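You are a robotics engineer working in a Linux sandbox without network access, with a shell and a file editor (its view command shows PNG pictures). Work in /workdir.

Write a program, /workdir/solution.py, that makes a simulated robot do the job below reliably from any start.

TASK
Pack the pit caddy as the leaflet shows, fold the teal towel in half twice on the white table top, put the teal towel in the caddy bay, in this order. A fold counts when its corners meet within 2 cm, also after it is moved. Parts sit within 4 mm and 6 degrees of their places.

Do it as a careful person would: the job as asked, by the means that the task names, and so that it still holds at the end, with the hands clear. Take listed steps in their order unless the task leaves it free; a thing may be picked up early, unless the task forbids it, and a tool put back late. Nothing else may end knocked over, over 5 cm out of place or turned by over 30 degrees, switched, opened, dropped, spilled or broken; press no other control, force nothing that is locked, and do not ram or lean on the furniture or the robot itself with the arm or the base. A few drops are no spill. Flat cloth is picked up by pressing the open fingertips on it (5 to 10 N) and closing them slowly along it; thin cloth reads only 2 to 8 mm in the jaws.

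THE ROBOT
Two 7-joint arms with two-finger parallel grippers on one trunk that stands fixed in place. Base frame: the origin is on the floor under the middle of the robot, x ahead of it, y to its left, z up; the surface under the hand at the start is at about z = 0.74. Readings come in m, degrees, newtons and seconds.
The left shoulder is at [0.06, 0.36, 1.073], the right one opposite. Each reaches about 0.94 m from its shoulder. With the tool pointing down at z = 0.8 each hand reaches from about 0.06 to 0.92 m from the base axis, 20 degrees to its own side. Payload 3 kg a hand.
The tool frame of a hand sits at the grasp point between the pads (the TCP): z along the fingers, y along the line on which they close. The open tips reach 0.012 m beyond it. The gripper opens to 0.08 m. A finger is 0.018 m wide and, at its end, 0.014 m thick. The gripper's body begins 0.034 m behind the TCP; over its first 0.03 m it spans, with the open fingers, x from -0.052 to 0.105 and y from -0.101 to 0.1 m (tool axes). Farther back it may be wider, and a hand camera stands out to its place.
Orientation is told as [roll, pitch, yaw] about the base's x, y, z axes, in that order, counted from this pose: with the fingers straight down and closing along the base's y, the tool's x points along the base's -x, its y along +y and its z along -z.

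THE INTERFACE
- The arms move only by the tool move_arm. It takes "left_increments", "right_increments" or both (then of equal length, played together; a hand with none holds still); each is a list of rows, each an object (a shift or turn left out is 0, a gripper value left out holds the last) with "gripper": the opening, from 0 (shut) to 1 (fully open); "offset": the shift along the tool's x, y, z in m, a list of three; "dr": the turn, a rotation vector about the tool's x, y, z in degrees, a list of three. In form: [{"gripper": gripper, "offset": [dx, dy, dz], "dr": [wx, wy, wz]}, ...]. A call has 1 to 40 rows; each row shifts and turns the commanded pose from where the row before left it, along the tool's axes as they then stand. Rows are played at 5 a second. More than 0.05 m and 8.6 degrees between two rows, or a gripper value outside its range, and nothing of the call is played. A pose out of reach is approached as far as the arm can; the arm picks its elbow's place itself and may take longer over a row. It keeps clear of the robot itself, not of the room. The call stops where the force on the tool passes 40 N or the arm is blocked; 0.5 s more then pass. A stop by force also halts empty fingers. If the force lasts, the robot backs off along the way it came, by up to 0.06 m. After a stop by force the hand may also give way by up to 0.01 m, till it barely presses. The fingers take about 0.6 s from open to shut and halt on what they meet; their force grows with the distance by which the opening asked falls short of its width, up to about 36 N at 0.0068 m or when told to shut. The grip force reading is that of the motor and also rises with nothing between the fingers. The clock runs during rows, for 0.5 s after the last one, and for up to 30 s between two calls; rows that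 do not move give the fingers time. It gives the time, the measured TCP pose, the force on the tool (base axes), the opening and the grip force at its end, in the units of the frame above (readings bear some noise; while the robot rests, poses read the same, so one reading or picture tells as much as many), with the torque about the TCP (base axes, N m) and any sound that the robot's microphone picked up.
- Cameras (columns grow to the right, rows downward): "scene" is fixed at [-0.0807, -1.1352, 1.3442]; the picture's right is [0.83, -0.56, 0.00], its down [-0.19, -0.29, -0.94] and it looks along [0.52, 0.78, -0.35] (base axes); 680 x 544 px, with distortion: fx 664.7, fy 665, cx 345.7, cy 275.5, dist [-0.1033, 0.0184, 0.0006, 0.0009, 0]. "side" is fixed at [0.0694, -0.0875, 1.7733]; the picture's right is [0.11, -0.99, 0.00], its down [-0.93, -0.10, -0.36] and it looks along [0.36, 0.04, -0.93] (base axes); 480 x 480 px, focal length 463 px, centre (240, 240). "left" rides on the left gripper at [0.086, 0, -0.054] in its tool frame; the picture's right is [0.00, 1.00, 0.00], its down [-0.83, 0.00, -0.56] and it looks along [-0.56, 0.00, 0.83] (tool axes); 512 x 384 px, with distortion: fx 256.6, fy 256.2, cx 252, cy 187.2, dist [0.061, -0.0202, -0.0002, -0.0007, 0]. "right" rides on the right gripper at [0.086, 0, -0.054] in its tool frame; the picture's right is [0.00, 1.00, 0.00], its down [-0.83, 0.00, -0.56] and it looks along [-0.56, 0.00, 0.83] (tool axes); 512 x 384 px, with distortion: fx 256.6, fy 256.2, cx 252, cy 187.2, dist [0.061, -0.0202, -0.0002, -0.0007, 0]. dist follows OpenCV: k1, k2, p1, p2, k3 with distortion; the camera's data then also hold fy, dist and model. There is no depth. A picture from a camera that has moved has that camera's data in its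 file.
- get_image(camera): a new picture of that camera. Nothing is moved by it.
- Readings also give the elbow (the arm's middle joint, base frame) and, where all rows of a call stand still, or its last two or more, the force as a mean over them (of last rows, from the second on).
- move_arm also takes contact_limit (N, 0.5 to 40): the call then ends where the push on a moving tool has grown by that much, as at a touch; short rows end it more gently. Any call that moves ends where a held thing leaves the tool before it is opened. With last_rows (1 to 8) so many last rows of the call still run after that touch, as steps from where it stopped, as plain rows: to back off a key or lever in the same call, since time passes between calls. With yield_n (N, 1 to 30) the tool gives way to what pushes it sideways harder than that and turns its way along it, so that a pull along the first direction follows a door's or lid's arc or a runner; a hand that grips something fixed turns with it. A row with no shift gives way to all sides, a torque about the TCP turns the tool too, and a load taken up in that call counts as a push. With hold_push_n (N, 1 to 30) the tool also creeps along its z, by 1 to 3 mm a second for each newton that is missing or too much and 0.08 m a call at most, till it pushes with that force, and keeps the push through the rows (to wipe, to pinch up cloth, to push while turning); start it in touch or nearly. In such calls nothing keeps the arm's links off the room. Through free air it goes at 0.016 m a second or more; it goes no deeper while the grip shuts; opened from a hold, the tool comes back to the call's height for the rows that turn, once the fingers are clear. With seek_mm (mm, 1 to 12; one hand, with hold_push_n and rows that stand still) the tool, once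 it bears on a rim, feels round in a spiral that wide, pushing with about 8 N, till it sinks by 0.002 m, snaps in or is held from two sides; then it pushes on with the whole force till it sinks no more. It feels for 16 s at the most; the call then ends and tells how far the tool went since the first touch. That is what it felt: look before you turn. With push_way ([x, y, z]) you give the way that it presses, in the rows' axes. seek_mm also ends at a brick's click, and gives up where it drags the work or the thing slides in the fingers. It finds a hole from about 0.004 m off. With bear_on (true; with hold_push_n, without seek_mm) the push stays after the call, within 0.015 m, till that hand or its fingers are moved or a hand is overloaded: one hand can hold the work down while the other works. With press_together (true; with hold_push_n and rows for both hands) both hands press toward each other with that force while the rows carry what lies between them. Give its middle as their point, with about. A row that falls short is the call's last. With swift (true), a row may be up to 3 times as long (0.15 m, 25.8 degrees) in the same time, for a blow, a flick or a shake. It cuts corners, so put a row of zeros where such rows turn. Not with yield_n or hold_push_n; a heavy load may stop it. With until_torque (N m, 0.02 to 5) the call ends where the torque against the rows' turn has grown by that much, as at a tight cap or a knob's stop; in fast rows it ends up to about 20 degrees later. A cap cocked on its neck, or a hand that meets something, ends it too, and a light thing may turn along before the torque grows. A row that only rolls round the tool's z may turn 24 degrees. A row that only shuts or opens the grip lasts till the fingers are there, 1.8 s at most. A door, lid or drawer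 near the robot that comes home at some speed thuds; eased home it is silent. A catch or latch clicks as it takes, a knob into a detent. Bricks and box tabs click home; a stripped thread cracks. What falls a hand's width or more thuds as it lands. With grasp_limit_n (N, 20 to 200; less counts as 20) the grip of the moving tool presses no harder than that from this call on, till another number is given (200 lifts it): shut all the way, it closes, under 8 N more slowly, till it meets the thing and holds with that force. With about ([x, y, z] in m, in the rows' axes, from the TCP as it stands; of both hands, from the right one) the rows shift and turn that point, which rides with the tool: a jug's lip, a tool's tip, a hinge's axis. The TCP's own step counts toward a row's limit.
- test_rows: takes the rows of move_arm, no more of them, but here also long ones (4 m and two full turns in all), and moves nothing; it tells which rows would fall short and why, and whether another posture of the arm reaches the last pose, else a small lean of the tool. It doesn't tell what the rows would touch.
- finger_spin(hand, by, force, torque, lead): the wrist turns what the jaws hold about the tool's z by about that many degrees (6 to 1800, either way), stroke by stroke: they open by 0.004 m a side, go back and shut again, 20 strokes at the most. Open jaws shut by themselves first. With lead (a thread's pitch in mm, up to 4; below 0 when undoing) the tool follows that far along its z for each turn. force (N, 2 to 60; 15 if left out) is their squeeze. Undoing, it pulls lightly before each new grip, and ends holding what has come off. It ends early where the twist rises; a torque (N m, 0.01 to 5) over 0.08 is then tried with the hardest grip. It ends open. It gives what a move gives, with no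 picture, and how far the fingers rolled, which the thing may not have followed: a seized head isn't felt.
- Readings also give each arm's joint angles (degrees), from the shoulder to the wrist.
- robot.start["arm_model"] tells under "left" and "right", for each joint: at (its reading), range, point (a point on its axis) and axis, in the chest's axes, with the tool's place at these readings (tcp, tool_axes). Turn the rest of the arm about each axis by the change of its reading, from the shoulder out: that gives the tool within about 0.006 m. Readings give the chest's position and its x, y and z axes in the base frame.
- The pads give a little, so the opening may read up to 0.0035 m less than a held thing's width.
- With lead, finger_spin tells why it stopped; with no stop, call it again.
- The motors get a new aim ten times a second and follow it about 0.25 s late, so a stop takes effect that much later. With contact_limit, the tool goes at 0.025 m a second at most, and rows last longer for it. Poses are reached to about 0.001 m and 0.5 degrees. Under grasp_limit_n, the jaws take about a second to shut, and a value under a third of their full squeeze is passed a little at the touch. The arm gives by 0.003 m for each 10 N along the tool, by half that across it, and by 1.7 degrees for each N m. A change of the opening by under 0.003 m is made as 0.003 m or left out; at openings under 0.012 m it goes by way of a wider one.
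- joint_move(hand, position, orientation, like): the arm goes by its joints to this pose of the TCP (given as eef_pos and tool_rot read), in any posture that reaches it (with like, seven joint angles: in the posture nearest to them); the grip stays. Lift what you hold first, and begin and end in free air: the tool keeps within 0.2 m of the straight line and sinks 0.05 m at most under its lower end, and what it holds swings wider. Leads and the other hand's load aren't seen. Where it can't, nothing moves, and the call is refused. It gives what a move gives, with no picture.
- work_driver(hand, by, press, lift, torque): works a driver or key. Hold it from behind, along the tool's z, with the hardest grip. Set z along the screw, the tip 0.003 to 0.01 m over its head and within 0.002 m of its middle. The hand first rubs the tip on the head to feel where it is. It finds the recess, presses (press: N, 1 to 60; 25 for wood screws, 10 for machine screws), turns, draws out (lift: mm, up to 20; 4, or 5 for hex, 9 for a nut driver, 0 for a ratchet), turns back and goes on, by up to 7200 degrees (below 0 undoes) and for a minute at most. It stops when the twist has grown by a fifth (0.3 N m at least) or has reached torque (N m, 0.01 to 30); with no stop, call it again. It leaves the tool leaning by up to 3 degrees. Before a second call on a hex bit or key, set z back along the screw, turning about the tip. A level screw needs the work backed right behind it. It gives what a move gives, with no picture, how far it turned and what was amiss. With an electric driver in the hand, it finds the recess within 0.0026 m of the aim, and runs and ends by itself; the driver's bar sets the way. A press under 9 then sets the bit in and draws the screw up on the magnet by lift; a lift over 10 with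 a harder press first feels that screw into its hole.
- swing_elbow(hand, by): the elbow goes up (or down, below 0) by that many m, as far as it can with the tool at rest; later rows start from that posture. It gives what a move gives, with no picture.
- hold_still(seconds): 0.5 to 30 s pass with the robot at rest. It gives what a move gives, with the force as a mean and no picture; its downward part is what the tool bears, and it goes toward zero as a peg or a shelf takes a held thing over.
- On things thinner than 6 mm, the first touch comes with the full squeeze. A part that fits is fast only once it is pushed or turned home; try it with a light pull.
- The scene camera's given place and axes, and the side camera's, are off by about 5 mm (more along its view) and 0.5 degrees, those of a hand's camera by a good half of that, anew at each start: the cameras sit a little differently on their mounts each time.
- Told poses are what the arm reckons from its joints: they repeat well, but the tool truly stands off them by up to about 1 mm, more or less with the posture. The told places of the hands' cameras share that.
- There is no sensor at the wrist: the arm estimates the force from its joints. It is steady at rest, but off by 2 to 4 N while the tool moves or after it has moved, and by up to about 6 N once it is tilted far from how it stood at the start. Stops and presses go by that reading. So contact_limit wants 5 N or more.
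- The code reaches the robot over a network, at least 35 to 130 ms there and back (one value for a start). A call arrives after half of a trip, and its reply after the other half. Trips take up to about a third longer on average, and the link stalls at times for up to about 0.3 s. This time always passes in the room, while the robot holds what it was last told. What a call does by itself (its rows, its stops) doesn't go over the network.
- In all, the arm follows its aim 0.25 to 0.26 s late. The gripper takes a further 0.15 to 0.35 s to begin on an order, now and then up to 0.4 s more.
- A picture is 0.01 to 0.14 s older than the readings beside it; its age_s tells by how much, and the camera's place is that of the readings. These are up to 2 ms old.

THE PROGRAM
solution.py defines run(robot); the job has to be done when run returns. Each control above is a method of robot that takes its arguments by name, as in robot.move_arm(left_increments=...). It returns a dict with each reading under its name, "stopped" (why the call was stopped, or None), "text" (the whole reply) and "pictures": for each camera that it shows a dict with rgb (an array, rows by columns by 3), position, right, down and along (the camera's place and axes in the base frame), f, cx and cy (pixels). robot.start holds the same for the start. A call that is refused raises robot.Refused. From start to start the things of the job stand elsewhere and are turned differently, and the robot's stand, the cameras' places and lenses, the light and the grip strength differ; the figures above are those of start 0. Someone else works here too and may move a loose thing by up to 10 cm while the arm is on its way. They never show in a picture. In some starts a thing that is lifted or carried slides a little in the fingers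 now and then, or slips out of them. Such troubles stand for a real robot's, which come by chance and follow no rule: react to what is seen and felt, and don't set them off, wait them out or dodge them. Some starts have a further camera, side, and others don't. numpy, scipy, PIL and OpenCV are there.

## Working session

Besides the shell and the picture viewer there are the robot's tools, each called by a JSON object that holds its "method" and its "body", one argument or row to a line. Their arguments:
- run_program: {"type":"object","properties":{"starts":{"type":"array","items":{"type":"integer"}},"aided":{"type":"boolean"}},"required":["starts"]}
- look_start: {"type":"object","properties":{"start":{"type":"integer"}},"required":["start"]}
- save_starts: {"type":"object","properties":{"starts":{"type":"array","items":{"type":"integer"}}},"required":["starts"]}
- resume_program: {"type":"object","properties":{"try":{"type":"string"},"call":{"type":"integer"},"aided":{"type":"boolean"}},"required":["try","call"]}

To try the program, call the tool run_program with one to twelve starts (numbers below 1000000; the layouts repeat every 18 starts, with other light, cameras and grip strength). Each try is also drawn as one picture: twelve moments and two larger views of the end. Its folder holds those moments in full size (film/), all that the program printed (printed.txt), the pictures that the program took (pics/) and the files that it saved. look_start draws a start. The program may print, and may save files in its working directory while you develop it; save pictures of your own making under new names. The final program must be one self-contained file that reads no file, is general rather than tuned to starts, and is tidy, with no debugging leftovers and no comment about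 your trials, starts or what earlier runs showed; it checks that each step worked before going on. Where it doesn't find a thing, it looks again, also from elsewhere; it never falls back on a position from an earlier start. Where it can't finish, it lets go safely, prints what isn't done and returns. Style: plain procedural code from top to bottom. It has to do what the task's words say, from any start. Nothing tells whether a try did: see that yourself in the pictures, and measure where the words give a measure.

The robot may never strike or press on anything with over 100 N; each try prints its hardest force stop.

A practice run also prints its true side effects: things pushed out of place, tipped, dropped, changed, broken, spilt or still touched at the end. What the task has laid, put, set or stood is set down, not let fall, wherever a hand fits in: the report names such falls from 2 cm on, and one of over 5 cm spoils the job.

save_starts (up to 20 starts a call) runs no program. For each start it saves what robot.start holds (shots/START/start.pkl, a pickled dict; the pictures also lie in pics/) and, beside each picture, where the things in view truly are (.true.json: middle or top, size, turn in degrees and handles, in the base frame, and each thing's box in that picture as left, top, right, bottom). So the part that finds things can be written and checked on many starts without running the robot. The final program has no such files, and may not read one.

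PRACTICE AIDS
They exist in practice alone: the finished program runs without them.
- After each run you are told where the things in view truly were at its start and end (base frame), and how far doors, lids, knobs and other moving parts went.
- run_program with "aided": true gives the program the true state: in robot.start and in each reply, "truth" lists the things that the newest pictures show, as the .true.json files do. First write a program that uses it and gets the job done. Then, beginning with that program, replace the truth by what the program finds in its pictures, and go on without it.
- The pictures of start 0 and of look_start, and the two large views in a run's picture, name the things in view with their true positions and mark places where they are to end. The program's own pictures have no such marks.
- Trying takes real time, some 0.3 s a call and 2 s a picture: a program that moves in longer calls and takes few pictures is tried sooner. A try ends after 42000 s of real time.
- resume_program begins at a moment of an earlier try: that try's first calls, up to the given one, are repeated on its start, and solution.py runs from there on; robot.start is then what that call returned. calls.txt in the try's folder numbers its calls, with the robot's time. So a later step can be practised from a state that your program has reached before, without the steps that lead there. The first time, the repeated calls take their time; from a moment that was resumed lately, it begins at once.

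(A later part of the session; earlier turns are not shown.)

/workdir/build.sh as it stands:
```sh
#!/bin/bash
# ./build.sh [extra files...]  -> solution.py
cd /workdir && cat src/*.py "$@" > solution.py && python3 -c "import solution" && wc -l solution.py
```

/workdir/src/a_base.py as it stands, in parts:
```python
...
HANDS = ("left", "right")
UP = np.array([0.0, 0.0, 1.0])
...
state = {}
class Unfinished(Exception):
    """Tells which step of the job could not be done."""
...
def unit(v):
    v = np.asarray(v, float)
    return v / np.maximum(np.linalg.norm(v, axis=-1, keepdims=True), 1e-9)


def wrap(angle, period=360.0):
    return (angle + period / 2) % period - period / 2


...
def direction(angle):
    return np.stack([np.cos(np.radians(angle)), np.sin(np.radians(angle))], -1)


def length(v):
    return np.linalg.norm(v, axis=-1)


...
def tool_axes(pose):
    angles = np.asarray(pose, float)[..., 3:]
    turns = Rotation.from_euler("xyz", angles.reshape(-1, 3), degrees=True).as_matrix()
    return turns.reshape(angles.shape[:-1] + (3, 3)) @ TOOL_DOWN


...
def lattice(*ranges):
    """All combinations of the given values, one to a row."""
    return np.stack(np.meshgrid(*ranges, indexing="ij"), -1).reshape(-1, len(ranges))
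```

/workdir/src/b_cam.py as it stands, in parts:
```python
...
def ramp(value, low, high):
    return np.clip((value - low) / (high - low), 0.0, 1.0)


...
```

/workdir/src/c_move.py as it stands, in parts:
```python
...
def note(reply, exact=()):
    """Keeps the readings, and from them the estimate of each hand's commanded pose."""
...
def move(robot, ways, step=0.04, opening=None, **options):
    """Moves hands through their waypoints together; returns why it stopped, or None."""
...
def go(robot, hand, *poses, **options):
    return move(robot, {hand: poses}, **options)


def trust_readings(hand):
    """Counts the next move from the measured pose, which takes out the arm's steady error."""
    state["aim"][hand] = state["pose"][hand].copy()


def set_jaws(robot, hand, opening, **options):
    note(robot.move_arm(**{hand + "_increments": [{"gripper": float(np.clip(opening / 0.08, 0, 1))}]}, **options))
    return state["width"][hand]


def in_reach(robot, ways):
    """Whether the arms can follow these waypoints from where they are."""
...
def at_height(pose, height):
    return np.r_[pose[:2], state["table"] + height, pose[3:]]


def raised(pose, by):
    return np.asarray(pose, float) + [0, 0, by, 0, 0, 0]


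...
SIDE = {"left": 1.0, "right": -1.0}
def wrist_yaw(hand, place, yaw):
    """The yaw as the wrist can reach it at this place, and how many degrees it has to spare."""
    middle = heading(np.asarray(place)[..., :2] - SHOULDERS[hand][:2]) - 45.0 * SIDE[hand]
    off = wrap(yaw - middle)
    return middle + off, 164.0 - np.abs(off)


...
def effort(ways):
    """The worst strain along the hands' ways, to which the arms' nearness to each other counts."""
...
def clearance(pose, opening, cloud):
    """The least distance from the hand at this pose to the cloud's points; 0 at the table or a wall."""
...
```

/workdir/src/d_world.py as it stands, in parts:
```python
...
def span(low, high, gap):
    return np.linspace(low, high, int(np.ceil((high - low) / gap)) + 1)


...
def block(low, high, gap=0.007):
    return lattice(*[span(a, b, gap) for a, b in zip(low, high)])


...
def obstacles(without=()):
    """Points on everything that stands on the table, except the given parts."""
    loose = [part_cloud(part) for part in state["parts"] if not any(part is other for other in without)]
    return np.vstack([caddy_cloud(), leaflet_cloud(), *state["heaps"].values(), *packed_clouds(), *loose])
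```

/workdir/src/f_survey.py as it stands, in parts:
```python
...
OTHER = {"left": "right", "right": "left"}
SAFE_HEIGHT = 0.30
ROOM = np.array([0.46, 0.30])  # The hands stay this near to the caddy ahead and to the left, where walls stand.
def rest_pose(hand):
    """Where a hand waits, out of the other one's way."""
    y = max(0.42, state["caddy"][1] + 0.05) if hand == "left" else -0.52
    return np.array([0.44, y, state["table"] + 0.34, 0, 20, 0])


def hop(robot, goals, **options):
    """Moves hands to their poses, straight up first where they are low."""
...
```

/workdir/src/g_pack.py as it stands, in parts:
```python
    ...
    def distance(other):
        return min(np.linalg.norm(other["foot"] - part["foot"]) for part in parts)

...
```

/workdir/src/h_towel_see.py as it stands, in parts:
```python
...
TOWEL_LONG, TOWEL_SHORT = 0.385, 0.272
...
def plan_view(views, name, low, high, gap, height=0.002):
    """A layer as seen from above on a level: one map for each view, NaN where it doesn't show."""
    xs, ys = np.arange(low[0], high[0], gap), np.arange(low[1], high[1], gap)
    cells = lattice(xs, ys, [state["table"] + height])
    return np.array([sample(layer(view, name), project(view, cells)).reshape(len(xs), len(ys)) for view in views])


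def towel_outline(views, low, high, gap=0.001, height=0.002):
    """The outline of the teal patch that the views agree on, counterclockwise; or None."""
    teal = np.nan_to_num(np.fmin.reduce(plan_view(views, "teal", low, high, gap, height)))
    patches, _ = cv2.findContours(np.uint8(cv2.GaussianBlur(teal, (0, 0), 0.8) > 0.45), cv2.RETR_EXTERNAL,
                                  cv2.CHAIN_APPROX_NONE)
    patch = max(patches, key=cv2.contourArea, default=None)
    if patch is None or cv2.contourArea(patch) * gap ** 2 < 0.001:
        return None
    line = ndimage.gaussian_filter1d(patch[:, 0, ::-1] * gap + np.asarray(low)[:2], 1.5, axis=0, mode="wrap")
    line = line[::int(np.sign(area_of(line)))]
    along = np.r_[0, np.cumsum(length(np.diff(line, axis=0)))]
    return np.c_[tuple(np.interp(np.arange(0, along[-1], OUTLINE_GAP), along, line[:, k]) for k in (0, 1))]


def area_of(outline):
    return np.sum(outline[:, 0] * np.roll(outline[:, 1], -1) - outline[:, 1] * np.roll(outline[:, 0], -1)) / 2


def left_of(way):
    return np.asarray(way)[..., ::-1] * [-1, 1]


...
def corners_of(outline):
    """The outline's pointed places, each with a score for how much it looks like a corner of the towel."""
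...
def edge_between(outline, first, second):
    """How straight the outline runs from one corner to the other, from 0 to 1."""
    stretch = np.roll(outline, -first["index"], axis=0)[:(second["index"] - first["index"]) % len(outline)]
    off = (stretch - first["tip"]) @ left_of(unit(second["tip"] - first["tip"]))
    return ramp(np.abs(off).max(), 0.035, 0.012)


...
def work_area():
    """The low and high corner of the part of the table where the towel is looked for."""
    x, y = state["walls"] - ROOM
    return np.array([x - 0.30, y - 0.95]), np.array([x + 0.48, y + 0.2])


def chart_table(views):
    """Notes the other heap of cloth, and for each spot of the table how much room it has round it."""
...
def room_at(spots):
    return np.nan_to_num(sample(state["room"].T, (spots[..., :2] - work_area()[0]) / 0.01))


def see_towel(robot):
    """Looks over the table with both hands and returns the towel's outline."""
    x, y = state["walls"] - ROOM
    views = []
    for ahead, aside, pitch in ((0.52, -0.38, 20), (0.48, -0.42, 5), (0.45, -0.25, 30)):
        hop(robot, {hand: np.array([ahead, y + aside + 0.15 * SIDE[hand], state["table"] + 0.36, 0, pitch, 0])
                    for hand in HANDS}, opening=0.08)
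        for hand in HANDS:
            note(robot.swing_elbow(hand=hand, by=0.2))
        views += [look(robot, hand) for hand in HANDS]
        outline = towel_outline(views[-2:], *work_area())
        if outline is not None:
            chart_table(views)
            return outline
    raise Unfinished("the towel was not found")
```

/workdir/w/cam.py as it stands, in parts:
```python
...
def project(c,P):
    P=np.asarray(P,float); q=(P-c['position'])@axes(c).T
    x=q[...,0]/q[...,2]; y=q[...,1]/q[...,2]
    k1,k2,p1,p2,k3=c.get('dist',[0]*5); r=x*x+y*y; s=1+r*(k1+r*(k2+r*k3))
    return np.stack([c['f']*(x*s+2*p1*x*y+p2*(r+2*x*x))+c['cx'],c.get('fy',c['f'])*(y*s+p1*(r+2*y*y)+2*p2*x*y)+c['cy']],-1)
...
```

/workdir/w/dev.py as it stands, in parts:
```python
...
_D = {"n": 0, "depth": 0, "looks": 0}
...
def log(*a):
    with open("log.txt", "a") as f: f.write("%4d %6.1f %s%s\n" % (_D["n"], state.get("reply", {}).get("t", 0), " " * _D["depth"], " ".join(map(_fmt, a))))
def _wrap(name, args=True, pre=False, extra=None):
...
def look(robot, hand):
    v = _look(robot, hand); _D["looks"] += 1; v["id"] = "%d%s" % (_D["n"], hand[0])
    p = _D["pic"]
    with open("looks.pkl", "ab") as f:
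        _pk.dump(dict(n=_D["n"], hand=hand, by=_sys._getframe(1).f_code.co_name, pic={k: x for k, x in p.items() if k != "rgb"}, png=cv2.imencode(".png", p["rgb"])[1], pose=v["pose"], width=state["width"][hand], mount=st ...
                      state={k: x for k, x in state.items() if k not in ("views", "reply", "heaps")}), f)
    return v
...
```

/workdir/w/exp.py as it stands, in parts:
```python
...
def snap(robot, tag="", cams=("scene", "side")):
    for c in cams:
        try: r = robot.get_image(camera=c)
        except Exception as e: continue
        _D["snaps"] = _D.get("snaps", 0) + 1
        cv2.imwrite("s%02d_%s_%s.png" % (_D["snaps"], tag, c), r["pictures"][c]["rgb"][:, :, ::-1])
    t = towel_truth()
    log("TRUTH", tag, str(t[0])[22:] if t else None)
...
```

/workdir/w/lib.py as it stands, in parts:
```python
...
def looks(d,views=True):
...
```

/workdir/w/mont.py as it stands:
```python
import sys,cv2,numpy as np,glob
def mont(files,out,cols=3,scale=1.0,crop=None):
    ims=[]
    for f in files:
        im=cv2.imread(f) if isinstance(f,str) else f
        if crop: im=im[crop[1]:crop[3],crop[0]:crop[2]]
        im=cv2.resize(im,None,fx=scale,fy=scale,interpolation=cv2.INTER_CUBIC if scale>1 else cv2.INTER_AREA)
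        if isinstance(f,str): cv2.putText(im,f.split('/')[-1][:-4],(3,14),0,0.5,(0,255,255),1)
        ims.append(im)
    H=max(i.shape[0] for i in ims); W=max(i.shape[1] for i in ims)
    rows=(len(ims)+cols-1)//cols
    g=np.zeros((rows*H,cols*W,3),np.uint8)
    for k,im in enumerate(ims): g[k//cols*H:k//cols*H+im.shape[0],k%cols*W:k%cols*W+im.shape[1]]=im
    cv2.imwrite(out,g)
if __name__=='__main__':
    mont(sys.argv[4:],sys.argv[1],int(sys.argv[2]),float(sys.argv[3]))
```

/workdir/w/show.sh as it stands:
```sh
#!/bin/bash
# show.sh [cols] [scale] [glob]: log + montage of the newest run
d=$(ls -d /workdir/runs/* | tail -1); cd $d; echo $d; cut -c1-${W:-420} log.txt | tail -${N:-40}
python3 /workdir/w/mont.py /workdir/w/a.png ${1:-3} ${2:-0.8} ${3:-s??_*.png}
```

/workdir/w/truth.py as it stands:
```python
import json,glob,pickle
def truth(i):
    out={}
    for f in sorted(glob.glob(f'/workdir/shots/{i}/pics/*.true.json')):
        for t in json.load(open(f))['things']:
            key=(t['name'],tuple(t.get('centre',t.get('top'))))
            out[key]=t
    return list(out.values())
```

{"method": "resume_program", "body": {
  "try": "021_start0",
  "call": 349,
  "aided": true
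}}

```text
start 0: the program ran to its end; ended at 555 s after 27 calls; force stops 3, the hardest at 108 N; side effects: none; picture: runs/024_start0/film.png
truly, at the start (base frame, m): white dish wheel middle [0.401, -0.104, 0.752], turned -163.0 degrees; white dish wheel middle [0.381, -0.009, 0.752], turned -73.0 degrees; white dish wheel middle [0.522, -0.069, 0.752], turned 60.0 degrees; white dish wheel middle [0.614, -0.023, 0.752], turned -75.0 degrees; red oil bottle middle [0.305, -0.12, 0.784], turned 99.0 degrees; yellow oil bottle middle [0.663, 0.083, 0.784], turned 179.0 degrees; green oil bottle middle [0.4, -0.232, 0.784], turned -148.0 degrees; purple oil bottle middle [0.53, -0.155, 0.784], turned -168.0 degrees; short race pack middle [0.52, -0.224, 0.788], turned -136.0 degrees; short race pack middle [0.629, -0.112, 0.788], turned -123.0 degrees; teal towel middle [0.697, -0.257, 0.759], its own corners [[0.663, -0.213, 0.744], [0.61, -0.301, 0.741], [0.785, -0.3, 0.741], [0.756, -0.135, 0.741]], 24% lying open; white table top top [0.6, -0.25, 0.74], turned -90.0 degrees; caddy bay top [0.408, 0.18, 0.744], turned -90.0 degrees; leaflet middle [0.795, 0.13, 0.873], turned -88.0 degrees; pit caddy middle [0.46, 0.18, 0.799], turned -90.0 degrees; yellow club t-shirt middle [0.475, -0.608, 0.776], its own corners (two of the hem, then the upper outer ends) [[0.396, -0.607, 0.742], [0.468, -0.597, 0.742], [0.522, -0.7, 0.741], [0.42, -0.525, 0.741]], the middle of its top edge [0.556, -0.62, 0.745], 19% lying open
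truly, at the end (base frame, m): white dish wheel middle [0.553, 0.269, 0.806], turned -73.0 degrees; white dish wheel middle [0.554, 0.268, 0.781], turned 116.0 degrees; yellow oil bottle middle [0.58, 0.209, 0.788], turned 119.0 degrees; purple oil bottle middle [0.58, 0.079, 0.788], turned 163.0 degrees; short race pack middle [0.554, 0.165, 0.792], turned -90.0 degrees; teal towel middle [0.386, -0.3, 0.75], its own corners [[0.397, -0.156, 0.741], [0.355, -0.222, 0.741], [0.511, -0.254, 0.741], [0.512, -0.37, 0.75]], 37% lying open; white table top top [0.6, -0.25, 0.74], turned -90.0 degrees; yellow club t-shirt middle [0.475, -0.608, 0.776], its own corners (two of the hem, then the upper outer ends) [[0.396, -0.607, 0.742], [0.468, -0.597, 0.742], [0.522, -0.7, 0.741], [0.42, -0.525, 0.741]], the middle of its top edge [0.556, -0.62, 0.745], 19% lying open; pit caddy middle [0.46, 0.18, 0.799], turned -90.0 degrees
```

```bash
cd /workdir && W=300 w/show.sh 3 0.9 's??_*[et].png'; grep -i "stop" runs/024_start0/calls.txt | tail -5 | cut -c1-250
```

```text
/workdir/runs/024_start0
   1  520.1 TEXT right hand out of reach, approached as far as the arm can: row 5 (row 5: the arm is stretched; short by 0.017 m and 0.0 degrees)
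   4  526.1 SWING {hand:right,by:0.2} [0.0591, 0.303, 1.395] [0.1249, -0.1819, 1.339]
   5  528.0 [ 0.397 -0.156  0.741  0.355 -0.222  0.741  0.511 -0.254  0.741  0.512 -0.37   0.75 ]
   6  528.0 TEXT left hand out of reach, approached as far as the arm can: row 17 (row 17: the arm would meet the other arm; short by 0.034 m and 4.0 degrees)
   7  533.5 SWING {hand:left,by:0.2} [0.193, 0.2311, 1.342] [0.0281, -0.228, 1.37]
   8  534.9 SWING {hand:right,by:0.2} [0.193, 0.2311, 1.342] [0.0329, -0.2721, 1.386]
   9  536.1 TEXT left hand out of reach, approached as far as the arm can: row 1 (row 1: the arm would meet the other arm; short by 0.006 m and 1.0 degrees)
  10  537.7 move None [] [l, [ 0.3397 -0.1444  0.8403], [-0.2 -1.1 -0.8], 0]
  11  541.6 move None [] [r, [ 0.3516 -0.3544  0.8175], [ 0.1 -0.7 -0.6], 0]
  12  546.6 TRUTH nip  'centre': [0.386, -0.3, 0.75], 'corners': [[0.281, -0.255, 0.741], [0.472, -0.44, 0.741], [0.511, -0.254, 0.741], [0.397, -0.156, 0.741]], 'top_z': 0.787, 'own_corners': [[0.397, -0.156, 0.741], [0.355, -0.222, 0.741], [0.511, -0.254, 0.741], [0.512, -0.37, 0.75]], 'lies_open'
  13  546.6 TEXT right hand out of reach, approached as far as the arm can: row 1 (row 1: the arm would meet the other arm; short by 0.007 m and 2.0 degrees)
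  14  547.5 TRUTH half  'centre': [0.386, -0.3, 0.75], 'corners': [[0.281, -0.255, 0.741], [0.472, -0.44, 0.741], [0.511, -0.254, 0.741], [0.397, -0.156, 0.741]], 'top_z': 0.787, 'own_corners': [[0.397, -0.156, 0.741], [0.355, -0.222, 0.741], [0.511, -0.254, 0.741], [0.512, -0.37, 0.75]], 'lies_open
  15  547.5 STOP stopped in row 1 (left hand): the arm was blocked (arm near the other arm) [] [l, [ 0.3368 -0.1607  0.8416], [ 0.3 -1.6 -1.3], 0] [r, [ 0.3518 -0.3545  0.8176], [ 0.6 -2.1  0.7], 0]
  16  548.4 TRUTH up  'centre': [0.386, -0.3, 0.75], 'corners': [[0.281, -0.255, 0.741], [0.472, -0.44, 0.741], [0.511, -0.254, 0.741], [0.397, -0.156, 0.741]], 'top_z': 0.787, 'own_corners': [[0.397, -0.156, 0.741], [0.355, -0.222, 0.741], [0.511, -0.254, 0.741], [0.512, -0.37, 0.75]], 'lies_open':
  17  548.4 TRUTH up  'centre': [0.386, -0.3, 0.75], 'corners': [[0.281, -0.255, 0.741], [0.472, -0.44, 0.741], [0.511, -0.254, 0.741], [0.397, -0.156, 0.741]], 'top_z': 0.787, 'own_corners': [[0.397, -0.156, 0.741], [0.355, -0.222, 0.741], [0.511, -0.254, 0.741], [0.512, -0.37, 0.75]], 'lies_open':
  17  548.4 DIST up [0.0782 0.1592 0.1164 0.2431 0.1503 0.2159]
  18  548.4 TEXT left hand out of reach, approached as far as the arm can: row 1 (row 1: the arm would meet the other arm; short by 0.013 m and 1.0 degrees) | right hand out of reach, approached as far as the arm can: row 1 (row 1: the arm would meet the other arm; short by 0.012 m and 1.0 degrees)
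  19  549.7 TRUTH laid  'centre': [0.386, -0.3, 0.75], 'corners': [[0.281, -0.255, 0.741], [0.472, -0.44, 0.741], [0.511, -0.254, 0.741], [0.397, -0.156, 0.741]], 'top_z': 0.787, 'own_corners': [[0.397, -0.156, 0.741], [0.355, -0.222, 0.741], [0.511, -0.254, 0.741], [0.512, -0.37, 0.75]], 'lies_open
  20  551.0 set_jaws  left 0.02 -> 0.0198 
  21  552.2 set_jaws  right 0.02 -> 0.0198 
  22  552.2 TEXT right hand out of reach, approached as far as the arm can: row 1 (row 1: the arm would meet the other arm; short by 0.028 m and 2.0 degrees)
  23  553.0 TEXT left hand out of reach, approached as far as the arm can: row 1 (row 1: the arm would meet the other arm; short by 0.011 m and 0.0 degrees) | right hand out of reach, approached as far as the arm can: row 1 (row 1: the arm would meet the other arm; short by 0.037 m and 0.0 degrees)
  25  554.7 TRUTH t  'centre': [0.386, -0.3, 0.75], 'corners': [[0.281, -0.255, 0.741], [0.472, -0.44, 0.741], [0.511, -0.254, 0.741], [0.397, -0.156, 0.741]], 'top_z': 0.787, 'own_corners': [[0.397, -0.156, 0.741], [0.355, -0.222, 0.741], [0.511, -0.254, 0.741], [0.512, -0.37, 0.75]], 'lies_open': 
  26  554.7 TRUTH end  'centre': [0.386, -0.3, 0.75], 'corners': [[0.281, -0.255, 0.741], [0.472, -0.44, 0.741], [0.511, -0.254, 0.741], [0.397, -0.156, 0.741]], 'top_z': 0.787, 'own_corners': [[0.397, -0.156, 0.741], [0.355, -0.222, 0.741], [0.511, -0.254, 0.741], [0.512, -0.37, 0.75]], 'lies_open'
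  26  554.7 DIST end [0.0782 0.1592 0.1164 0.2431 0.1503 0.2159]
  27  554.7 TRUTH end  'centre': [0.386, -0.3, 0.75], 'corners': [[0.281, -0.255, 0.741], [0.472, -0.44, 0.741], [0.511, -0.254, 0.741], [0.397, -0.156, 0.741]], 'top_z': 0.787, 'own_corners': [[0.397, -0.156, 0.741], [0.355, -0.222, 0.741], [0.511, -0.254, 0.741], [0.512, -0.37, 0.75]], 'lies_open'
```

View /workdir/w/a.png

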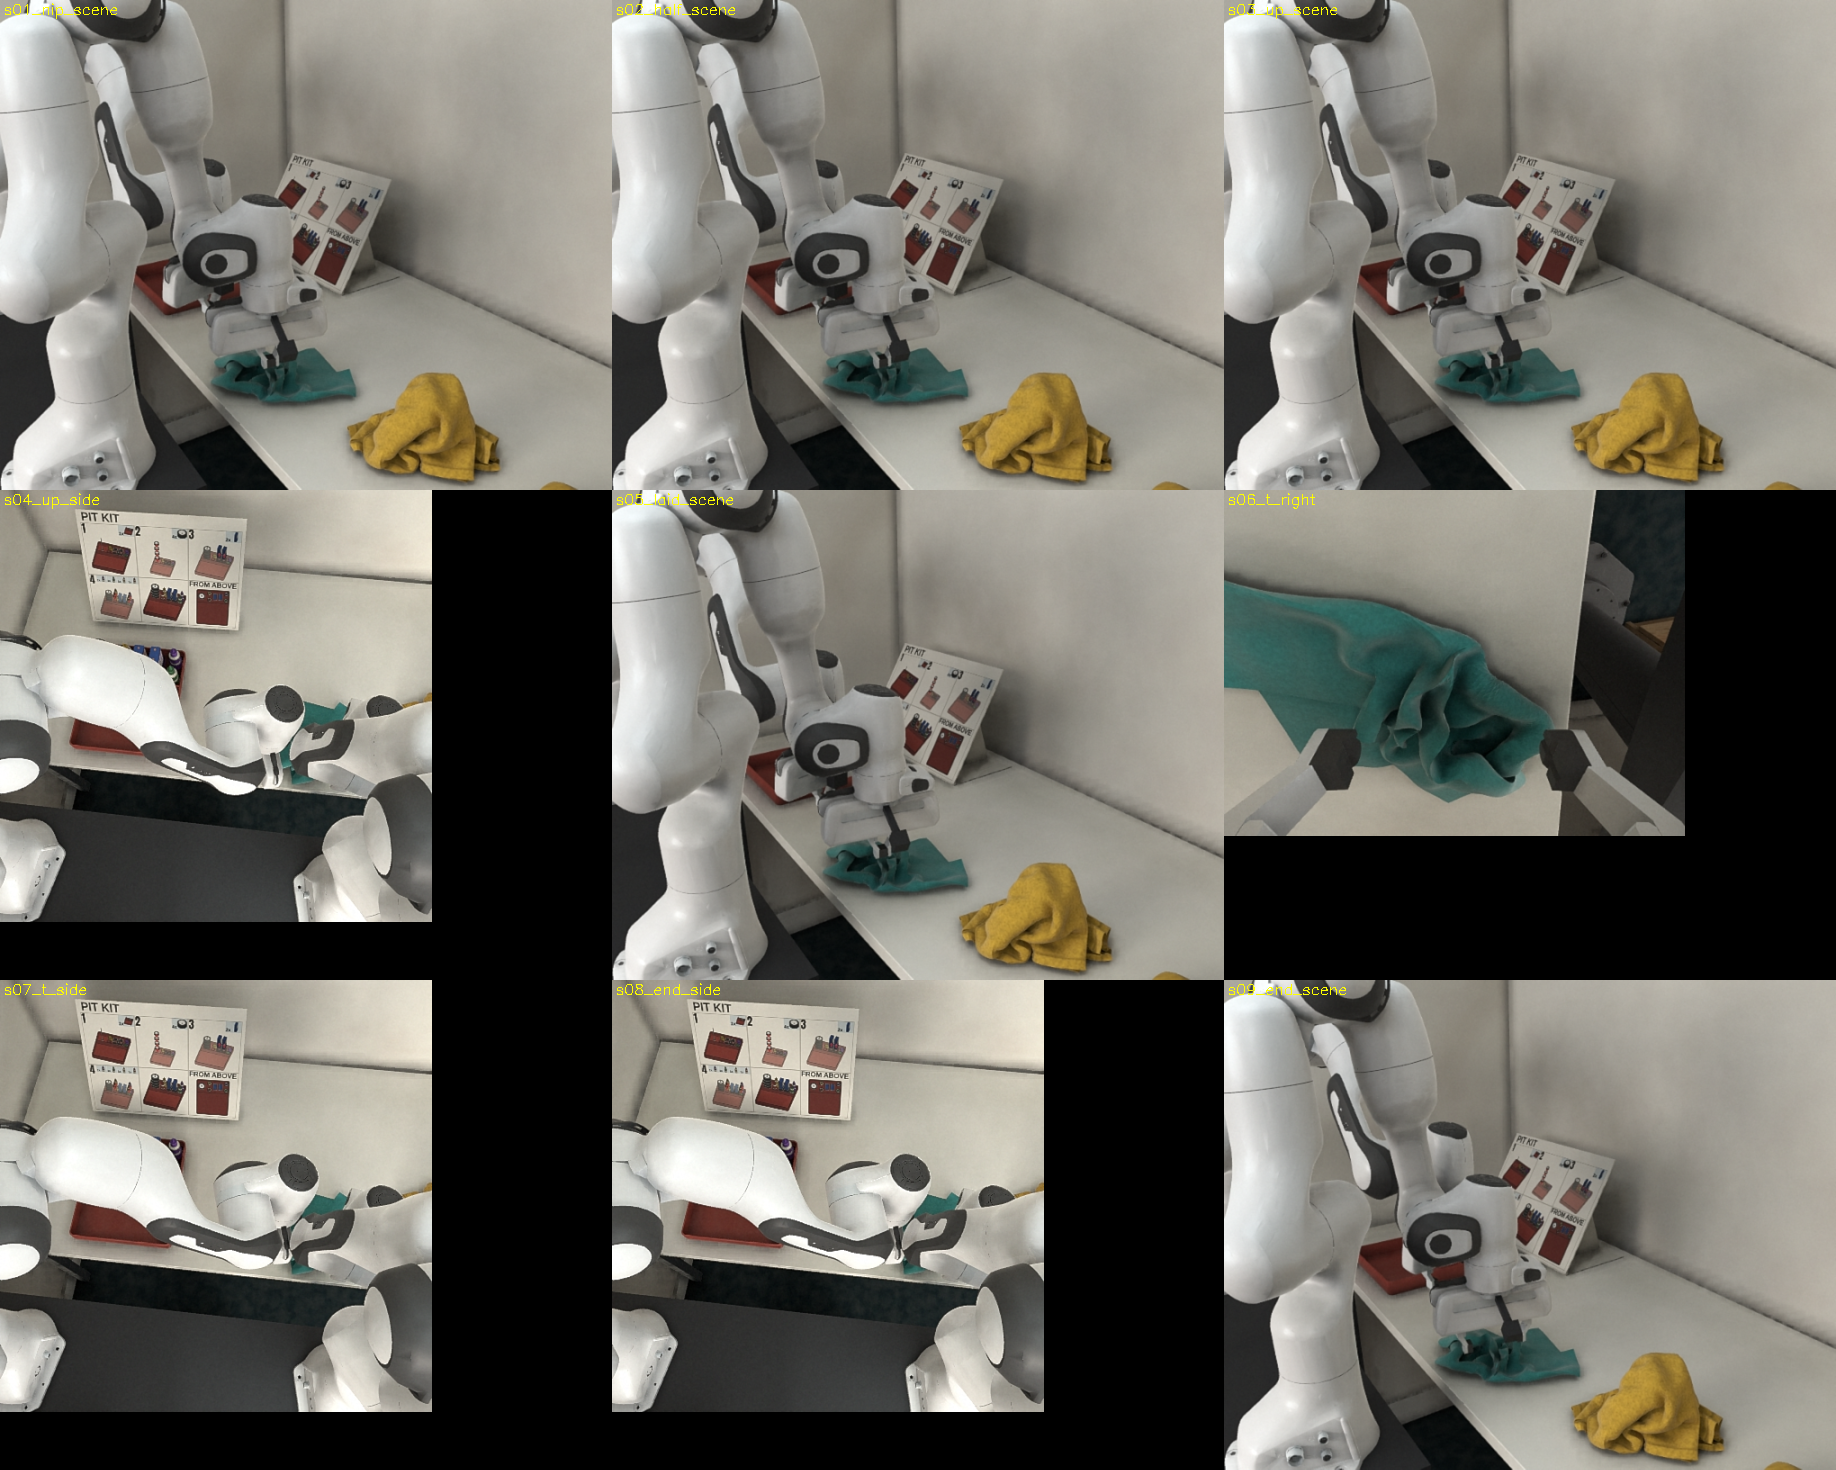

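```bash
cd /workdir && head -3 runs/024_start0/calls.txt | cut -c1-200; grep -n -i -E "force|stop" runs/024_start0/calls.txt | tail -8 | cut -c1-220; echo; cat runs/024_start0/printed.txt | tail -5; grep -h "STOP" runs/009_*/log.txt | grep -v touch | cut -c1-200 | head; sed -n 255,352p runs/021_start0/calls.txt | cut -c1-110 | awk 'NR%6==0'
```

```text
1 2.2 s move_arm
2 2.4 s get_image
3 2.6 s get_image

 241  333.0   STOP stopped in row 3 (left hand): the held thing left the tool [] [l, [0.5403 0.0074 0.84  ], [-0.3 -1.  -0.7], 0.0064]
  46   56.1   STOP stopped in row 3 (left hand): the held thing left the tool [] [l, [0.3413 0.0354 0.9   ], [-0.2  0.6 -0.5], 0.0306]
  61   74.1   STOP stopped in row 6 (left hand): the held thing left the tool [heard: thud] [l, [0.4018 0.1916 0.8998], [-0.1  0.   0.8], 0.0369]
 146  188.6   STOP stopped in row 3 (left hand): the held thing left the tool [] [l, [ 0.4907 -0.0126  0.8985], [ 0.6 -0.7 -0.2], 0.0036]
260 345.2 s get_image
266 350.8 s get_image
272 366.1 s hold_still
278 375.7 s move_arm
284 384.9 s move_arm
290 399.5 s get_image
296 410.5 s move_arm
302 425.4 s get_image
308 441.1 s get_image
314 445.7 s get_image
320 460.7 s move_arm
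326 468.8 s move_arm
332 485.6 s get_image
338 495.2 s move_arm
344 504.5 s get_image
```

```bash
cd /workdir && python3 - <<'EOF'
import re
s=open('src/h_towel_see.py').read()
s=s.replace('''    teal = np.nan_to_num(np.fmin.reduce(plan_view(views, "teal", low, high, gap, height)))
    patches, _ = cv2.findContours(np.uint8(cv2.GaussianBlur(teal, (0, 0), 0.8) > 0.45), cv2.RETR_EXTERNAL,
                                  cv2.CHAIN_APPROX_NONE)
''','''    teal = np.nan_to_num(np.fmin.reduce(plan_view(views, "teal", low, high, gap, height)))
    teal = cv2.morphologyEx(cv2.GaussianBlur(teal, (0, 0), 0.8), cv2.MORPH_CLOSE, np.ones((5, 5), np.uint8))
    patches, _ = cv2.findContours(np.uint8(teal > 0.45), cv2.RETR_EXTERNAL, cv2.CHAIN_APPROX_NONE)
''')
a=s.index('def see_towel')
s=s[:a]+'''def stand_back(robot):
    """Takes the hands up and away from each other, one by one."""
    for hand in HANDS:
        here = state["aim"][hand]
        above = np.r_[here[:2], max(here[2], state["table"] + 0.2), here[3:]]
        away = unit(here[:2] - state["aim"][OTHER[hand]][:2])
        near = length(here[:2] - state["aim"][OTHER[hand]][:2]) < 0.28
        aside = above + np.r_[0.05 * near * away, 0, 0, 0, 0]
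        go(robot, hand, above, aside if clearance(aside, 0.08, obstacles()) > 0.01 else above)


def see_towel(robot):
    """Looks over the table with both hands; returns the towel's outline and the views."""
    x, y = state["walls"] - ROOM
    stand_back(robot)
    for ahead, aside, pitch in ((0.52, -0.38, 20), (0.48, -0.42, 5), (0.45, -0.25, 30)):
        hop(robot, {hand: np.array([ahead, y + aside + 0.17 * SIDE[hand], state["table"] + 0.36, 0, pitch, 0])
                    for hand in HANDS}, opening=0.08)
        for hand in HANDS:
            note(robot.swing_elbow(hand=hand, by=0.2))
        views = [look(robot, hand) for hand in HANDS]
        outline = towel_outline(views, *work_area())
        if outline is not None:
            chart_table(views)
            return outline, views
    raise Unfinished("the towel was not found")
'''
open('src/h_towel_see.py','w').write(s)
EOF
cat > src/i_towel.py <<'EOF'


# ---------------------------------------------------------------- handling the towel

NIP_OPENING, NIP_PUSH, FINGERTIP = 0.04, 7, np.array([0.018, 0.014, 0.012])
NIP_PITCHES = (0, -15)


def fingertips_down(spot, yaw, pitch):
    """The poses at which the lowest line of the fingertips lies on the table, midway over the spot."""
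    spot, yaw, pitch = np.asarray(spot, float), np.asarray(yaw, float), np.asarray(pitch, float)
    edge, (cos, sin) = np.sign(pitch) * FINGERTIP[0] / 2, np.moveaxis(direction(pitch), -1, 0)
    place = spot - direction(yaw) * (edge * cos - FINGERTIP[2] * sin)[..., None]
    height = state["table"] + FINGERTIP[2] * cos + edge * sin
    return np.stack(np.broadcast_arrays(place[..., 0], place[..., 1], height, 0.0, pitch, yaw), -1)


def corner_nip(hand, corner, closing, across, pitch):
    """The pose for pinching a corner with the fingers closing along that heading.

    The camera is on the outer side, if across is the heading from the right hand to the left one.
    """
    spot = corner["tip"] + 0.017 * corner["inward"] + direction(closing) * (NIP_OPENING + FINGERTIP[1]) / 2
    usual = across - 90 - 90 * SIDE[hand]
    return fingertips_down(spot, wrist_yaw(hand, spot, usual + wrap(closing - 90 - usual, 180))[0], pitch)


def closings_for(corner, wanted):
    """Headings along which both fingertips come to lie on a corner, the nearest to the wanted one first."""
    middle, half = heading(corner["inward"]), min(corner["angle"] / 2, 45)
    best = np.clip(wrap(wanted - middle), -half, half)
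    return [middle + off for off in (best, *sorted((-half, 0, half), key=lambda off: abs(off - best))[1:])]


def free_hands(poses, cloud, opening=NIP_OPENING):
    return all(clearance(raised(pose, 0.003), opening, cloud) > 0.012 for pose in poses)


def nip(robot, hand, pose, slide=0.0):
    """Pinches up the cloth under the open fingertips; the hand meanwhile slides along their line."""
    trust_readings(hand)
    if go(robot, hand, raised(pose, 0.03), step=0.03) or go(robot, hand, raised(pose, 0.005), contact_limit=8) \
            == "out of reach":
        return False
    rows = [{"gripper": NIP_OPENING / 0.08 * share, "offset": [0, slide / 10, 0]} for share in np.linspace(0.9, 0, 10)]
    note(robot.move_arm(**{hand + "_increments": [{}] * 4 + rows + [{}] * 2}, hold_push_n=NIP_PUSH,
                        push_way=(-UP @ tool_axes(pose)).tolist(), grasp_limit_n=200), exact=[hand])
    return has_cloth(hand)


def has_cloth(hand):
    return 0.0013 < state["width"][hand] < 0.03


def take_corner(robot, hand, corner, closing, across, pitch):
    """Looks at a corner from near and pinches it; returns the way out of the cloth in the tool's y, or 0."""
    for _ in range(2):
        outline = towel_outline([look(robot, hand)], corner["tip"] - 0.1, corner["tip"] + 0.1)
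        near = [other for other in ([] if outline is None else corners_of(outline))
                if length(other["tip"] - corner["tip"]) < 0.025]
        if not near:
            return 0
        corner = min(near, key=lambda other: length(other["tip"] - corner["tip"]) - 0.01 * other["score"])
        pose = corner_nip(hand, corner, closings_for(corner, closing)[0], across, pitch)
        pose[5] = state["aim"][hand][5] + wrap(pose[5] - state["aim"][hand][5])
        outward = -np.sign(direction(closing) @ direction(pose[5] + 90))
        go(robot, hand, raised(pose, 0.08))
        if nip(robot, hand, pose, -outward * NIP_OPENING / 2):
            return outward
        set_jaws(robot, hand, NIP_OPENING)
        go(robot, hand, raised(pose, 0.12))
    return 0


def pair_merit(outline, first, second):
    """How much it promises to lift the towel by these two corners; the ends of a long side are best."""
    gap = second["tip"] - first["tip"]
    aimed = max(abs(abs(wrap(heading(way) - heading(corner["inward"]))) - corner["angle"] / 2)
                for corner, way in ((first, gap), (second, -gap)))
    edge = max(edge_between(outline, first, second), edge_between(outline, second, first))
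    side = (np.exp(-((length(gap) - TOWEL_LONG) / 0.025) ** 2) + 0.5 * np.exp(-((length(gap) - TOWEL_SHORT) / 0.025) ** 2))
    return (np.sqrt((first["score"] + 0.1) * (second["score"] + 0.1)) * (1 + side * (edge + ramp(aimed, 35, 15)))
            * (0.5 if length(gap) > TOWEL_LONG + 0.03 else 1))


def plan_pair(robot, outline, corners, cloud):
    """Two corners that the hands can pinch together: for each hand its corner, closing, across and pitch."""
    plans = []
    for left in corners:
        for right in corners:
            gap = left["tip"] - right["tip"]
            if length(gap) < 0.1 or abs(wrap(heading(gap) - 90)) > 115:
                continue
            inward = left_of(unit(gap))
            inward *= np.sign(inward @ (left["inward"] + right["inward"] + 10 * (outline.mean(axis=0) - left["tip"])))
            options = {hand: [(corner, closing, 90 + wrap(heading(gap) - 90), pitch)
                              for closing in closings_for(corner, heading(inward)) for pitch in NIP_PITCHES]
                       for hand, corner in zip(HANDS, (left, right))}
            poses = {hand: np.array([corner_nip(hand, *option) for option in options[hand]]) for hand in HANDS}
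            picks = np.int32(lattice(range(6), range(6)))
            loads = effort({hand: np.stack([poses[hand][pick], raised(poses[hand][pick], 0.12)], 1)
                            for hand, pick in zip(HANDS, picks.T)})
            merit = pair_merit(outline, left, right)
            plans += [(merit * (1 - 0.4 * load) * 0.85 ** np.count_nonzero(pick > 1),
                       {hand: options[hand][k] for hand, k in zip(HANDS, pick)})
                      for pick, load in zip(picks, loads) if load < 1]
    return first_workable(robot, plans, cloud)


def plan_single(robot, corners, cloud):
    """A corner that one hand can pinch."""
    plans = []
    for hand in HANDS:
        for corner in corners:
            for closing in closings_for(corner, heading(corner["inward"])):
                for across, pitch in lattice([90, 270], NIP_PITCHES):
                    pose = corner_nip(hand, corner, closing, across, pitch)
                    load = effort({hand: np.array([pose, raised(pose, 0.12)])})
                    if load < 1:
                        plans.append(((corner["score"] + 0.1) * (1 - 0.4 * load), {hand: (corner, closing, across, pitch)}))
    return first_workable(robot, plans, cloud)


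def first_workable(robot, plans, cloud):
    tests = 0
    for merit, plan in sorted(plans, key=lambda entry: -entry[0]):
        poses = {hand: corner_nip(hand, *option) for hand, option in plan.items()}
        if tests < 12 and free_hands(poses.values(), cloud):
            tests += 1
            if len(plan) == 1:
                hop(robot, {OTHER[hand]: rest_pose(OTHER[hand]) for hand in plan})
            if in_reach(robot, {hand: [at_height(pose, SAFE_HEIGHT), raised(pose, 0.003)] for hand, pose in poses.items()}):
                return merit, plan
    return 0.0, None


def lay_ways(frames, pitches, spacing, hang):
    """The hands' ways for laying down cloth that hangs this far, drawing it out as it lands.

    A frame gives the middle of the laid cloth, the heading square to the line between the hands,
    and whether the hands travel along that heading (1) or against it (-1).
    """
    course = np.array([[0, hang + 0.015], [0, hang - 0.004], [0.3 * hang, 0.83 * hang], [1.12 * hang, 0.012]])
    ahead, ways = direction(frames[:, 2:3]), {}
    for hand, pitch in pitches.items():
        spots = (frames[:, None, :2] + ahead * (frames[:, 3:] * (course[:, 0] - 0.6 * hang))[..., None]
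                 + left_of(ahead) * SIDE[hand] * spacing / 2)
        yaw = wrist_yaw(hand, frames, frames[:, 2] - 90 * SIDE[hand])[0]
        ways[hand] = fingertips_down(spots, yaw[:, None], pitch) + course[:, 1:] * np.eye(6)[2]
    return ways


def plan_lay(robot, hands, spacing, hang, lead, backward=0.5):
    """The best ways along which the hands can lay the cloth on the bare table, or None."""
    x, y = state["walls"] - ROOM
    headings = np.arange(-60, 61, 10) if len(hands) == 2 else np.arange(-180, 180, 15)
    frames = lattice(span(x - 0.12, x + 0.24, 0.02), span(y - 0.6, y - 0.24, 0.02), headings, [-1, 1])
    ahead = direction(frames[:, 2:3])
    rim = lattice([-0.5, -0.25, 0, 0.25, 0.5], [-0.5, 0, 0.5]) * [hang + 0.08, max(spacing + 0.05, 0.14)]
    room = room_at(frames[:, None, :2] + ahead * rim[:, :1] + left_of(ahead) * rim[:, 1:]).min(axis=1)
    frames, room = frames[room > 0.01], room[room > 0.01]
    cost = 4 * np.maximum(0.08 - room, 0) + backward * (frames[:, 3] != lead)
    cost += 0.002 * np.abs(wrap(frames[:, 2] + 90 * len(hands), 180))
    plans = []
    for pitches in lattice(*[NIP_PITCHES] * len(hands)) if len(frames) else ():
        ways = lay_ways(frames, dict(zip(hands, pitches)), spacing, hang)
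        loads = effort(ways)
        plans += [(cost[k] + max(loads[k], 0.3) - 0.002 * pitches.sum(), {hand: ways[hand][k] for hand in hands})
                  for k in np.flatnonzero(loads < 1.1)]
    cloud, tests = obstacles(), 0
    for _, ways in sorted(plans, key=lambda entry: entry[0])[:600]:
        if tests < 12 and all(free_hands(way[:0:-1], cloud) for way in ways.values()):
            tests += 1
            if in_reach(robot, ways):
                return ways
    return None


def hang_up(robot, hands, height):
    """Lifts what the hands hold and brings it over the middle of the free table."""
    x, y = state["walls"] - ROOM
    aims = state["aim"]
    spacing = length(aims["left"][:2] - aims["right"][:2]) if len(hands) == 2 else 0.0
    move(robot, {hand: [raised(aims[hand], 0.03)] for hand in hands}, step=0.015)
    move(robot, {hand: [raised(aims[hand], 0.12)] for hand in hands}, step=0.025)
    if len(hands) == 1:
        return move(robot, {hand: [at_height(aims[hand], height)] for hand in hands}, step=0.03)
    middle, across = (aims["left"] + aims["right"])[:2] / 2, wrap(heading(aims["left"] - aims["right"]) - 90)
    ways = {hand: [] for hand in hands}
    for share in (0.25, 0.5, 0.75, 1.0):
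        for hand in hands:
            goal = np.array([0.5, y - 0.4, state["table"] + height, 0, -15, -90 * SIDE[hand]])
            pose = np.r_[middle, aims[hand][2:]] * (1 - share) + goal * share
            pose[:2] += direction(90 + across * (1 - share)) * SIDE[hand] * max(spacing, 0.17 * share) / 2
            pose[2] += 0.5 * share * (1 - share) * height
            ways[hand].append(pose)
    return move(robot, ways, step=0.03)


def pull_taut(robot, widest):
    """Moves the hands apart till the cloth between them is straight; returns their fingertips' distance."""
    def apart(by, **options):
        way = np.r_[unit((state["aim"]["left"] - state["aim"]["right"])[:2]), 0, 0, 0, 0]
        move(robot, {hand: [state["aim"][hand] + way * SIDE[hand] * by / 2] for hand in HANDS}, **options)

    def spacing():
        tips = [state["pose"][hand][:3] + tool_axes(state["pose"][hand]) @ [0, 0, 0.006] for hand in HANDS]
        return length(tips[0] - tips[1])

    apart(widest - spacing(), step=0.005, contact_limit=5)
    apart(-0.008)
    return spacing()


def lay_down(robot, ways):
    move(robot, {hand: way[:2] for hand, way in ways.items()}, step=0.02)
    move(robot, {hand: way[2:] for hand, way in ways.items()}, step=0.015)


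def leave_cloth(robot, hands):
    for hand in hands:
        set_jaws(robot, hand, 0.03)
    move(robot, {hand: [raised(state["aim"][hand], 0.06)] for hand in hands}, step=0.02)


def spread_once(robot, outline):
    """Lifts the towel by two corners, or else by one, and lays it out again."""
    cloud, corners = obstacles(), corners_of(outline)
    merit, plan = plan_pair(robot, outline, corners, cloud)
    if plan is None or merit < 0.5 * max(corner["score"] for corner in corners) - 0.15:
        plan = plan_single(robot, corners, cloud)[1]
    if plan is None:
        raise Unfinished("the towel lies out of reach")
    hop(robot, {hand: raised(corner_nip(hand, *option), 0.12) for hand, option in plan.items()}, opening=NIP_OPENING)
    outward = {hand: take_corner(robot, hand, *option) for hand, option in plan.items()}
    hands = [hand for hand in plan if outward[hand]]
    if len(hands) < len(plan):
        return leave_cloth(robot, hands)
    hang_up(robot, hands, 0.40 if len(hands) == 2 else 0.46)
    spacing = pull_taut(robot, 0.46) if len(hands) == 2 else 0.0
    hang = 0.42 if not spacing else (TOWEL_LONG if spacing < 0.285 else TOWEL_SHORT) - 0.054
    for share in (1.0, 0.9, 0.75, 0.5):
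        ways = plan_lay(robot, hands, spacing, hang * share, outward[hands[0]] * SIDE[hands[0]])
        if ways:
            lay_down(robot, ways)
            break
    leave_cloth(robot, hands)
EOF
cat >> w/dev.py <<'EOF'
for _n in ("plan_pair", "plan_single", "plan_lay"): _wrap(_n, args=False)
for _n in ("pull_taut", "hang_up", "nip"): _wrap(_n)
_wrap("take_corner", args=False)
def plane_img(v, lo, hi, res=.001):
    P = np.stack(np.broadcast_arrays(np.arange(hi[0], lo[0], -res)[:, None], np.arange(hi[1], lo[1], -res)[None], .742), -1)
    uv = project(v, P).astype(np.float32)
    return np.uint8(255 * np.clip(cv2.remap(v["rgb"], uv[..., 0], uv[..., 1], cv2.INTER_CUBIC)[:, :, ::-1] * .7, 0, 1) ** .7).copy()
def save_img(tag, im):
    _D["snaps"] = _D.get("snaps", 0) + 1; cv2.imwrite("s%02d_%s.png" % (_D["snaps"], tag), im)
def truth_corners():
    t = [t for t in (_D.get("truth") or []) if "towel" in t["name"]]
    return np.array(t[0]["own_corners"]) if t else None
def draw_outline(views, o, tag="see"):
    mid = (o.min(0) + o.max(0)) / 2; lo, hi, res = mid - .26, mid + .26, .0012
    im = plane_img(min(views, key=lambda v: length(v["at"][:2] - mid)), lo, hi, res)
    px = lambda p: (int((hi[1] - p[1]) / res), int((hi[0] - p[0]) / res))
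    for p in o[::2]: cv2.circle(im, px(p), 0, (0, 255, 255), -1)
    for c in corners_of(o):
        cv2.line(im, px(c["tip"]), px(c["tip"] + .03 * c["inward"]), (0, 0, 255), 1); cv2.putText(im, "%.2f" % c["score"], px(c["tip"] - .02 * c["inward"] + [0, .015]), 0, .45, (0, 0, 200), 1)
    tc = truth_corners()
    if tc is not None:
        for k, p in enumerate(tc): cv2.circle(im, px(p), 3, (255, 0, 255), 1); cv2.putText(im, str(k), px(p + [0, -.005, 0]), 0, .4, (255, 0, 255), 1)
        log("TRUE", tc.ravel(), np.array([length(tc[i] - tc[j]) for i, j in ((0, 1), (1, 2), (2, 3), (3, 0), (0, 2), (1, 3))]).round(3))
    cv2.putText(im, "n%d mid %.2f %.2f area %.4f" % (_D["n"], *mid, area_of(o)), (4, im.shape[0] - 6), 0, .45, (255, 0, 0), 1)
    save_img(tag, im)
_see = see_towel
def see_towel(robot):
    o, views = _see(robot); draw_outline(views, o); return o, views
EOF
cat > w/e1.py <<'EOF'
CKPT = 0
_ld = lay_down
def lay_down(robot, ways):
    move(robot, {hand: way[:1] for hand, way in ways.items()}, step=0.02); snap(robot, "hang", ("scene",))
    _ld(robot, ways)
def experiment(robot):
    for k in range(3):
        o, views = see_towel(robot)
        spread_once(robot, o)
    see_towel(robot)
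EOF
./build.sh w/dev.py w/exp.py w/e1.py
```

```text
1878 solution.py
```

```bash
cd /workdir && cat > w/t6.py <<'EOF'
exec(open('/workdir/w/lib.py').read())
import time
L=looks(glob.glob('runs/010_*')[0]); print([(s['hand'],s['pose'].round(2)) for s in L])
st=pickle.load(open('ckpt/0.pkl','rb')); state.update(st)
vs=[L[0]['view'],L[2]['view']]
o=towel_outline(vs,*work_area()); chart_table(vs)
in_reach=lambda *a:True
hop=lambda *a,**k:None
cs=corners_of(o); cloud=obstacles()
t=time.time(); print(plan_pair(None,o,cs,cloud), time.time()-t)
t=time.time(); print(plan_single(None,cs,cloud), time.time()-t)
state['heaps']['shirt']=block([.39,-.70,.745],[.56,-.52,.84],.02)
low,high=work_area(); cells=lattice(np.arange(low[0],high[0],.01),np.arange(low[1],high[1],.01)); sh=(len(np.arange(low[0],high[0],.01)),-1)
state['room']=np.minimum((cells[:,0]-.275)*2,cKDTree(obstacles()[:,:2]).query(cells)[0]).reshape(sh)
for hands,sp,hang in ((['right'],0,.42),(HANDS,.36,.218),(HANDS,.25,.331),(HANDS,.19,.331)):
  for lead in (1,-1):
    t=time.time(); w=plan_lay(None,hands,sp,hang,lead); print(hands,sp,lead,'%.1fs'%(time.time()-t), w and effort(w))
    if w:
        for h in w: print('  ',h,w[h][0].round(3),w[h][-1].round(3))
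EOF
python3 w/t6.py
```

```text
[('right', array([ 0.62, -0.26,  1.05, -0.3 , 33.8 , -0.2 ])), ('right', array([ 0.62, -0.26,  0.92, -0.2 , 33.9 , -0.1 ])), ('right', array([ 0.55, -0.26,  0.92, -0.1 , 10.2 , -0.1 ])), ('right', array([ 0.68, -0.36,  0.92, -0.2 , 15.  , 70.  ])), ('right', array([  0.68,  -0.16,   0.92,   0.1 ,  15.2 , -70.1 ]))]
(np.float64(0.16545860084939662), {'left': ({'tip': array([ 0.6474, -0.1925]), 'inward': array([ 0.1644, -0.9864]), 'angle': np.float64(83.22061147129554), 'score': np.float64(0.18884550897676675), 'index': np.int64(317)}, np.float64(-122.14737192630204), np.float64(105.4398978009315), -15), 'right': ({'tip': array([ 0.6889, -0.3429]), 'inward': array([0.098 , 0.9952]), 'angle': np.float64(106.3236620249391), 'score': np.float64(0.2575242108880386), 'index': np.int64(59)}, np.float64(39.37533141791411), np.float64(105.4398978009315), -15)}) 0.04826521873474121
(np.float64(0.8383197200588557), {'right': ({'tip': array([ 0.6082, -0.299 ]), 'inward': array([0.6484, 0.7613]), 'angle': np.float64(89.28007842032866), 'score': np.float64(0.7383197200588557), 'index': np.int64(11)}, np.float64(49.58169652470274), np.int64(90), np.int64(0))}) 0.025524616241455078
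['right'] 0 1 0.1s 0.0
   right [ 0.474 -0.081  1.187  0.     0.    30.   ] [ 0.709 -0.489  0.764  0.     0.    30.   ]
['right'] 0 -1 0.1s 0.1863174228494842
   right [  0.71   -0.495   1.189   0.    -15.     30.   ] [  0.475  -0.087   0.766   0.    -15.     30.   ]
('left', 'right') 0.36 1 0.3s 0.26178380676317675
   left [  0.379  -0.105   0.985   0.      0.    -80.   ] [  0.62   -0.062   0.764   0.      0.    -80.   ]
   right [  0.442  -0.459   0.985   0.      0.    100.   ] [  0.682  -0.417   0.764   0.      0.    100.   ]
('left', 'right') 0.36 -1 0.2s 0.09285157541826844
   left [  0.637   0.001   0.985   0.      0.    -80.   ] [  0.397  -0.042   0.764   0.      0.    -80.   ]
   right [  0.7    -0.354   0.985   0.      0.    100.   ] [  0.459  -0.396   0.764   0.      0.    100.   ]
('left', 'right') 0.25 1 0.2s 0.2446963361348791
   left [  0.308  -0.255   1.1     0.    -15.    -60.   ] [  0.629  -0.07    0.766   0.    -15.    -60.   ]
   right [  0.43   -0.467   1.098   0.      0.    120.   ] [  0.751  -0.282   0.764   0.      0.    120.   ]
('left', 'right') 0.25 -1 0.3s 0.2446963361348791
   left [  0.308  -0.255   1.1     0.    -15.    -60.   ] [  0.629  -0.07    0.766   0.    -15.    -60.   ]
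   right [  0.43   -0.467   1.098   0.      0.    120.   ] [  0.751  -0.282   0.764   0.      0.    120.   ]
('left', 'right') 0.19 1 0.3s 0.2275074842599086
   left [  0.303  -0.261   1.1     0.    -15.    -60.   ] [  0.624  -0.076   0.766   0.    -15.    -60.   ]
   right [  0.392  -0.416   1.1     0.    -15.    120.   ] [  0.713  -0.231   0.766   0.    -15.    120.   ]
('left', 'right') 0.19 -1 0.3s 0.4604100008591451
   left [  0.647  -0.063   1.1     0.    -15.    -60.   ] [  0.326  -0.248   0.766   0.    -15.    -60.   ]
   right [  0.739  -0.222   1.098   0.      0.    120.   ] [  0.418  -0.408   0.764   0.      0.    120.   ]
```

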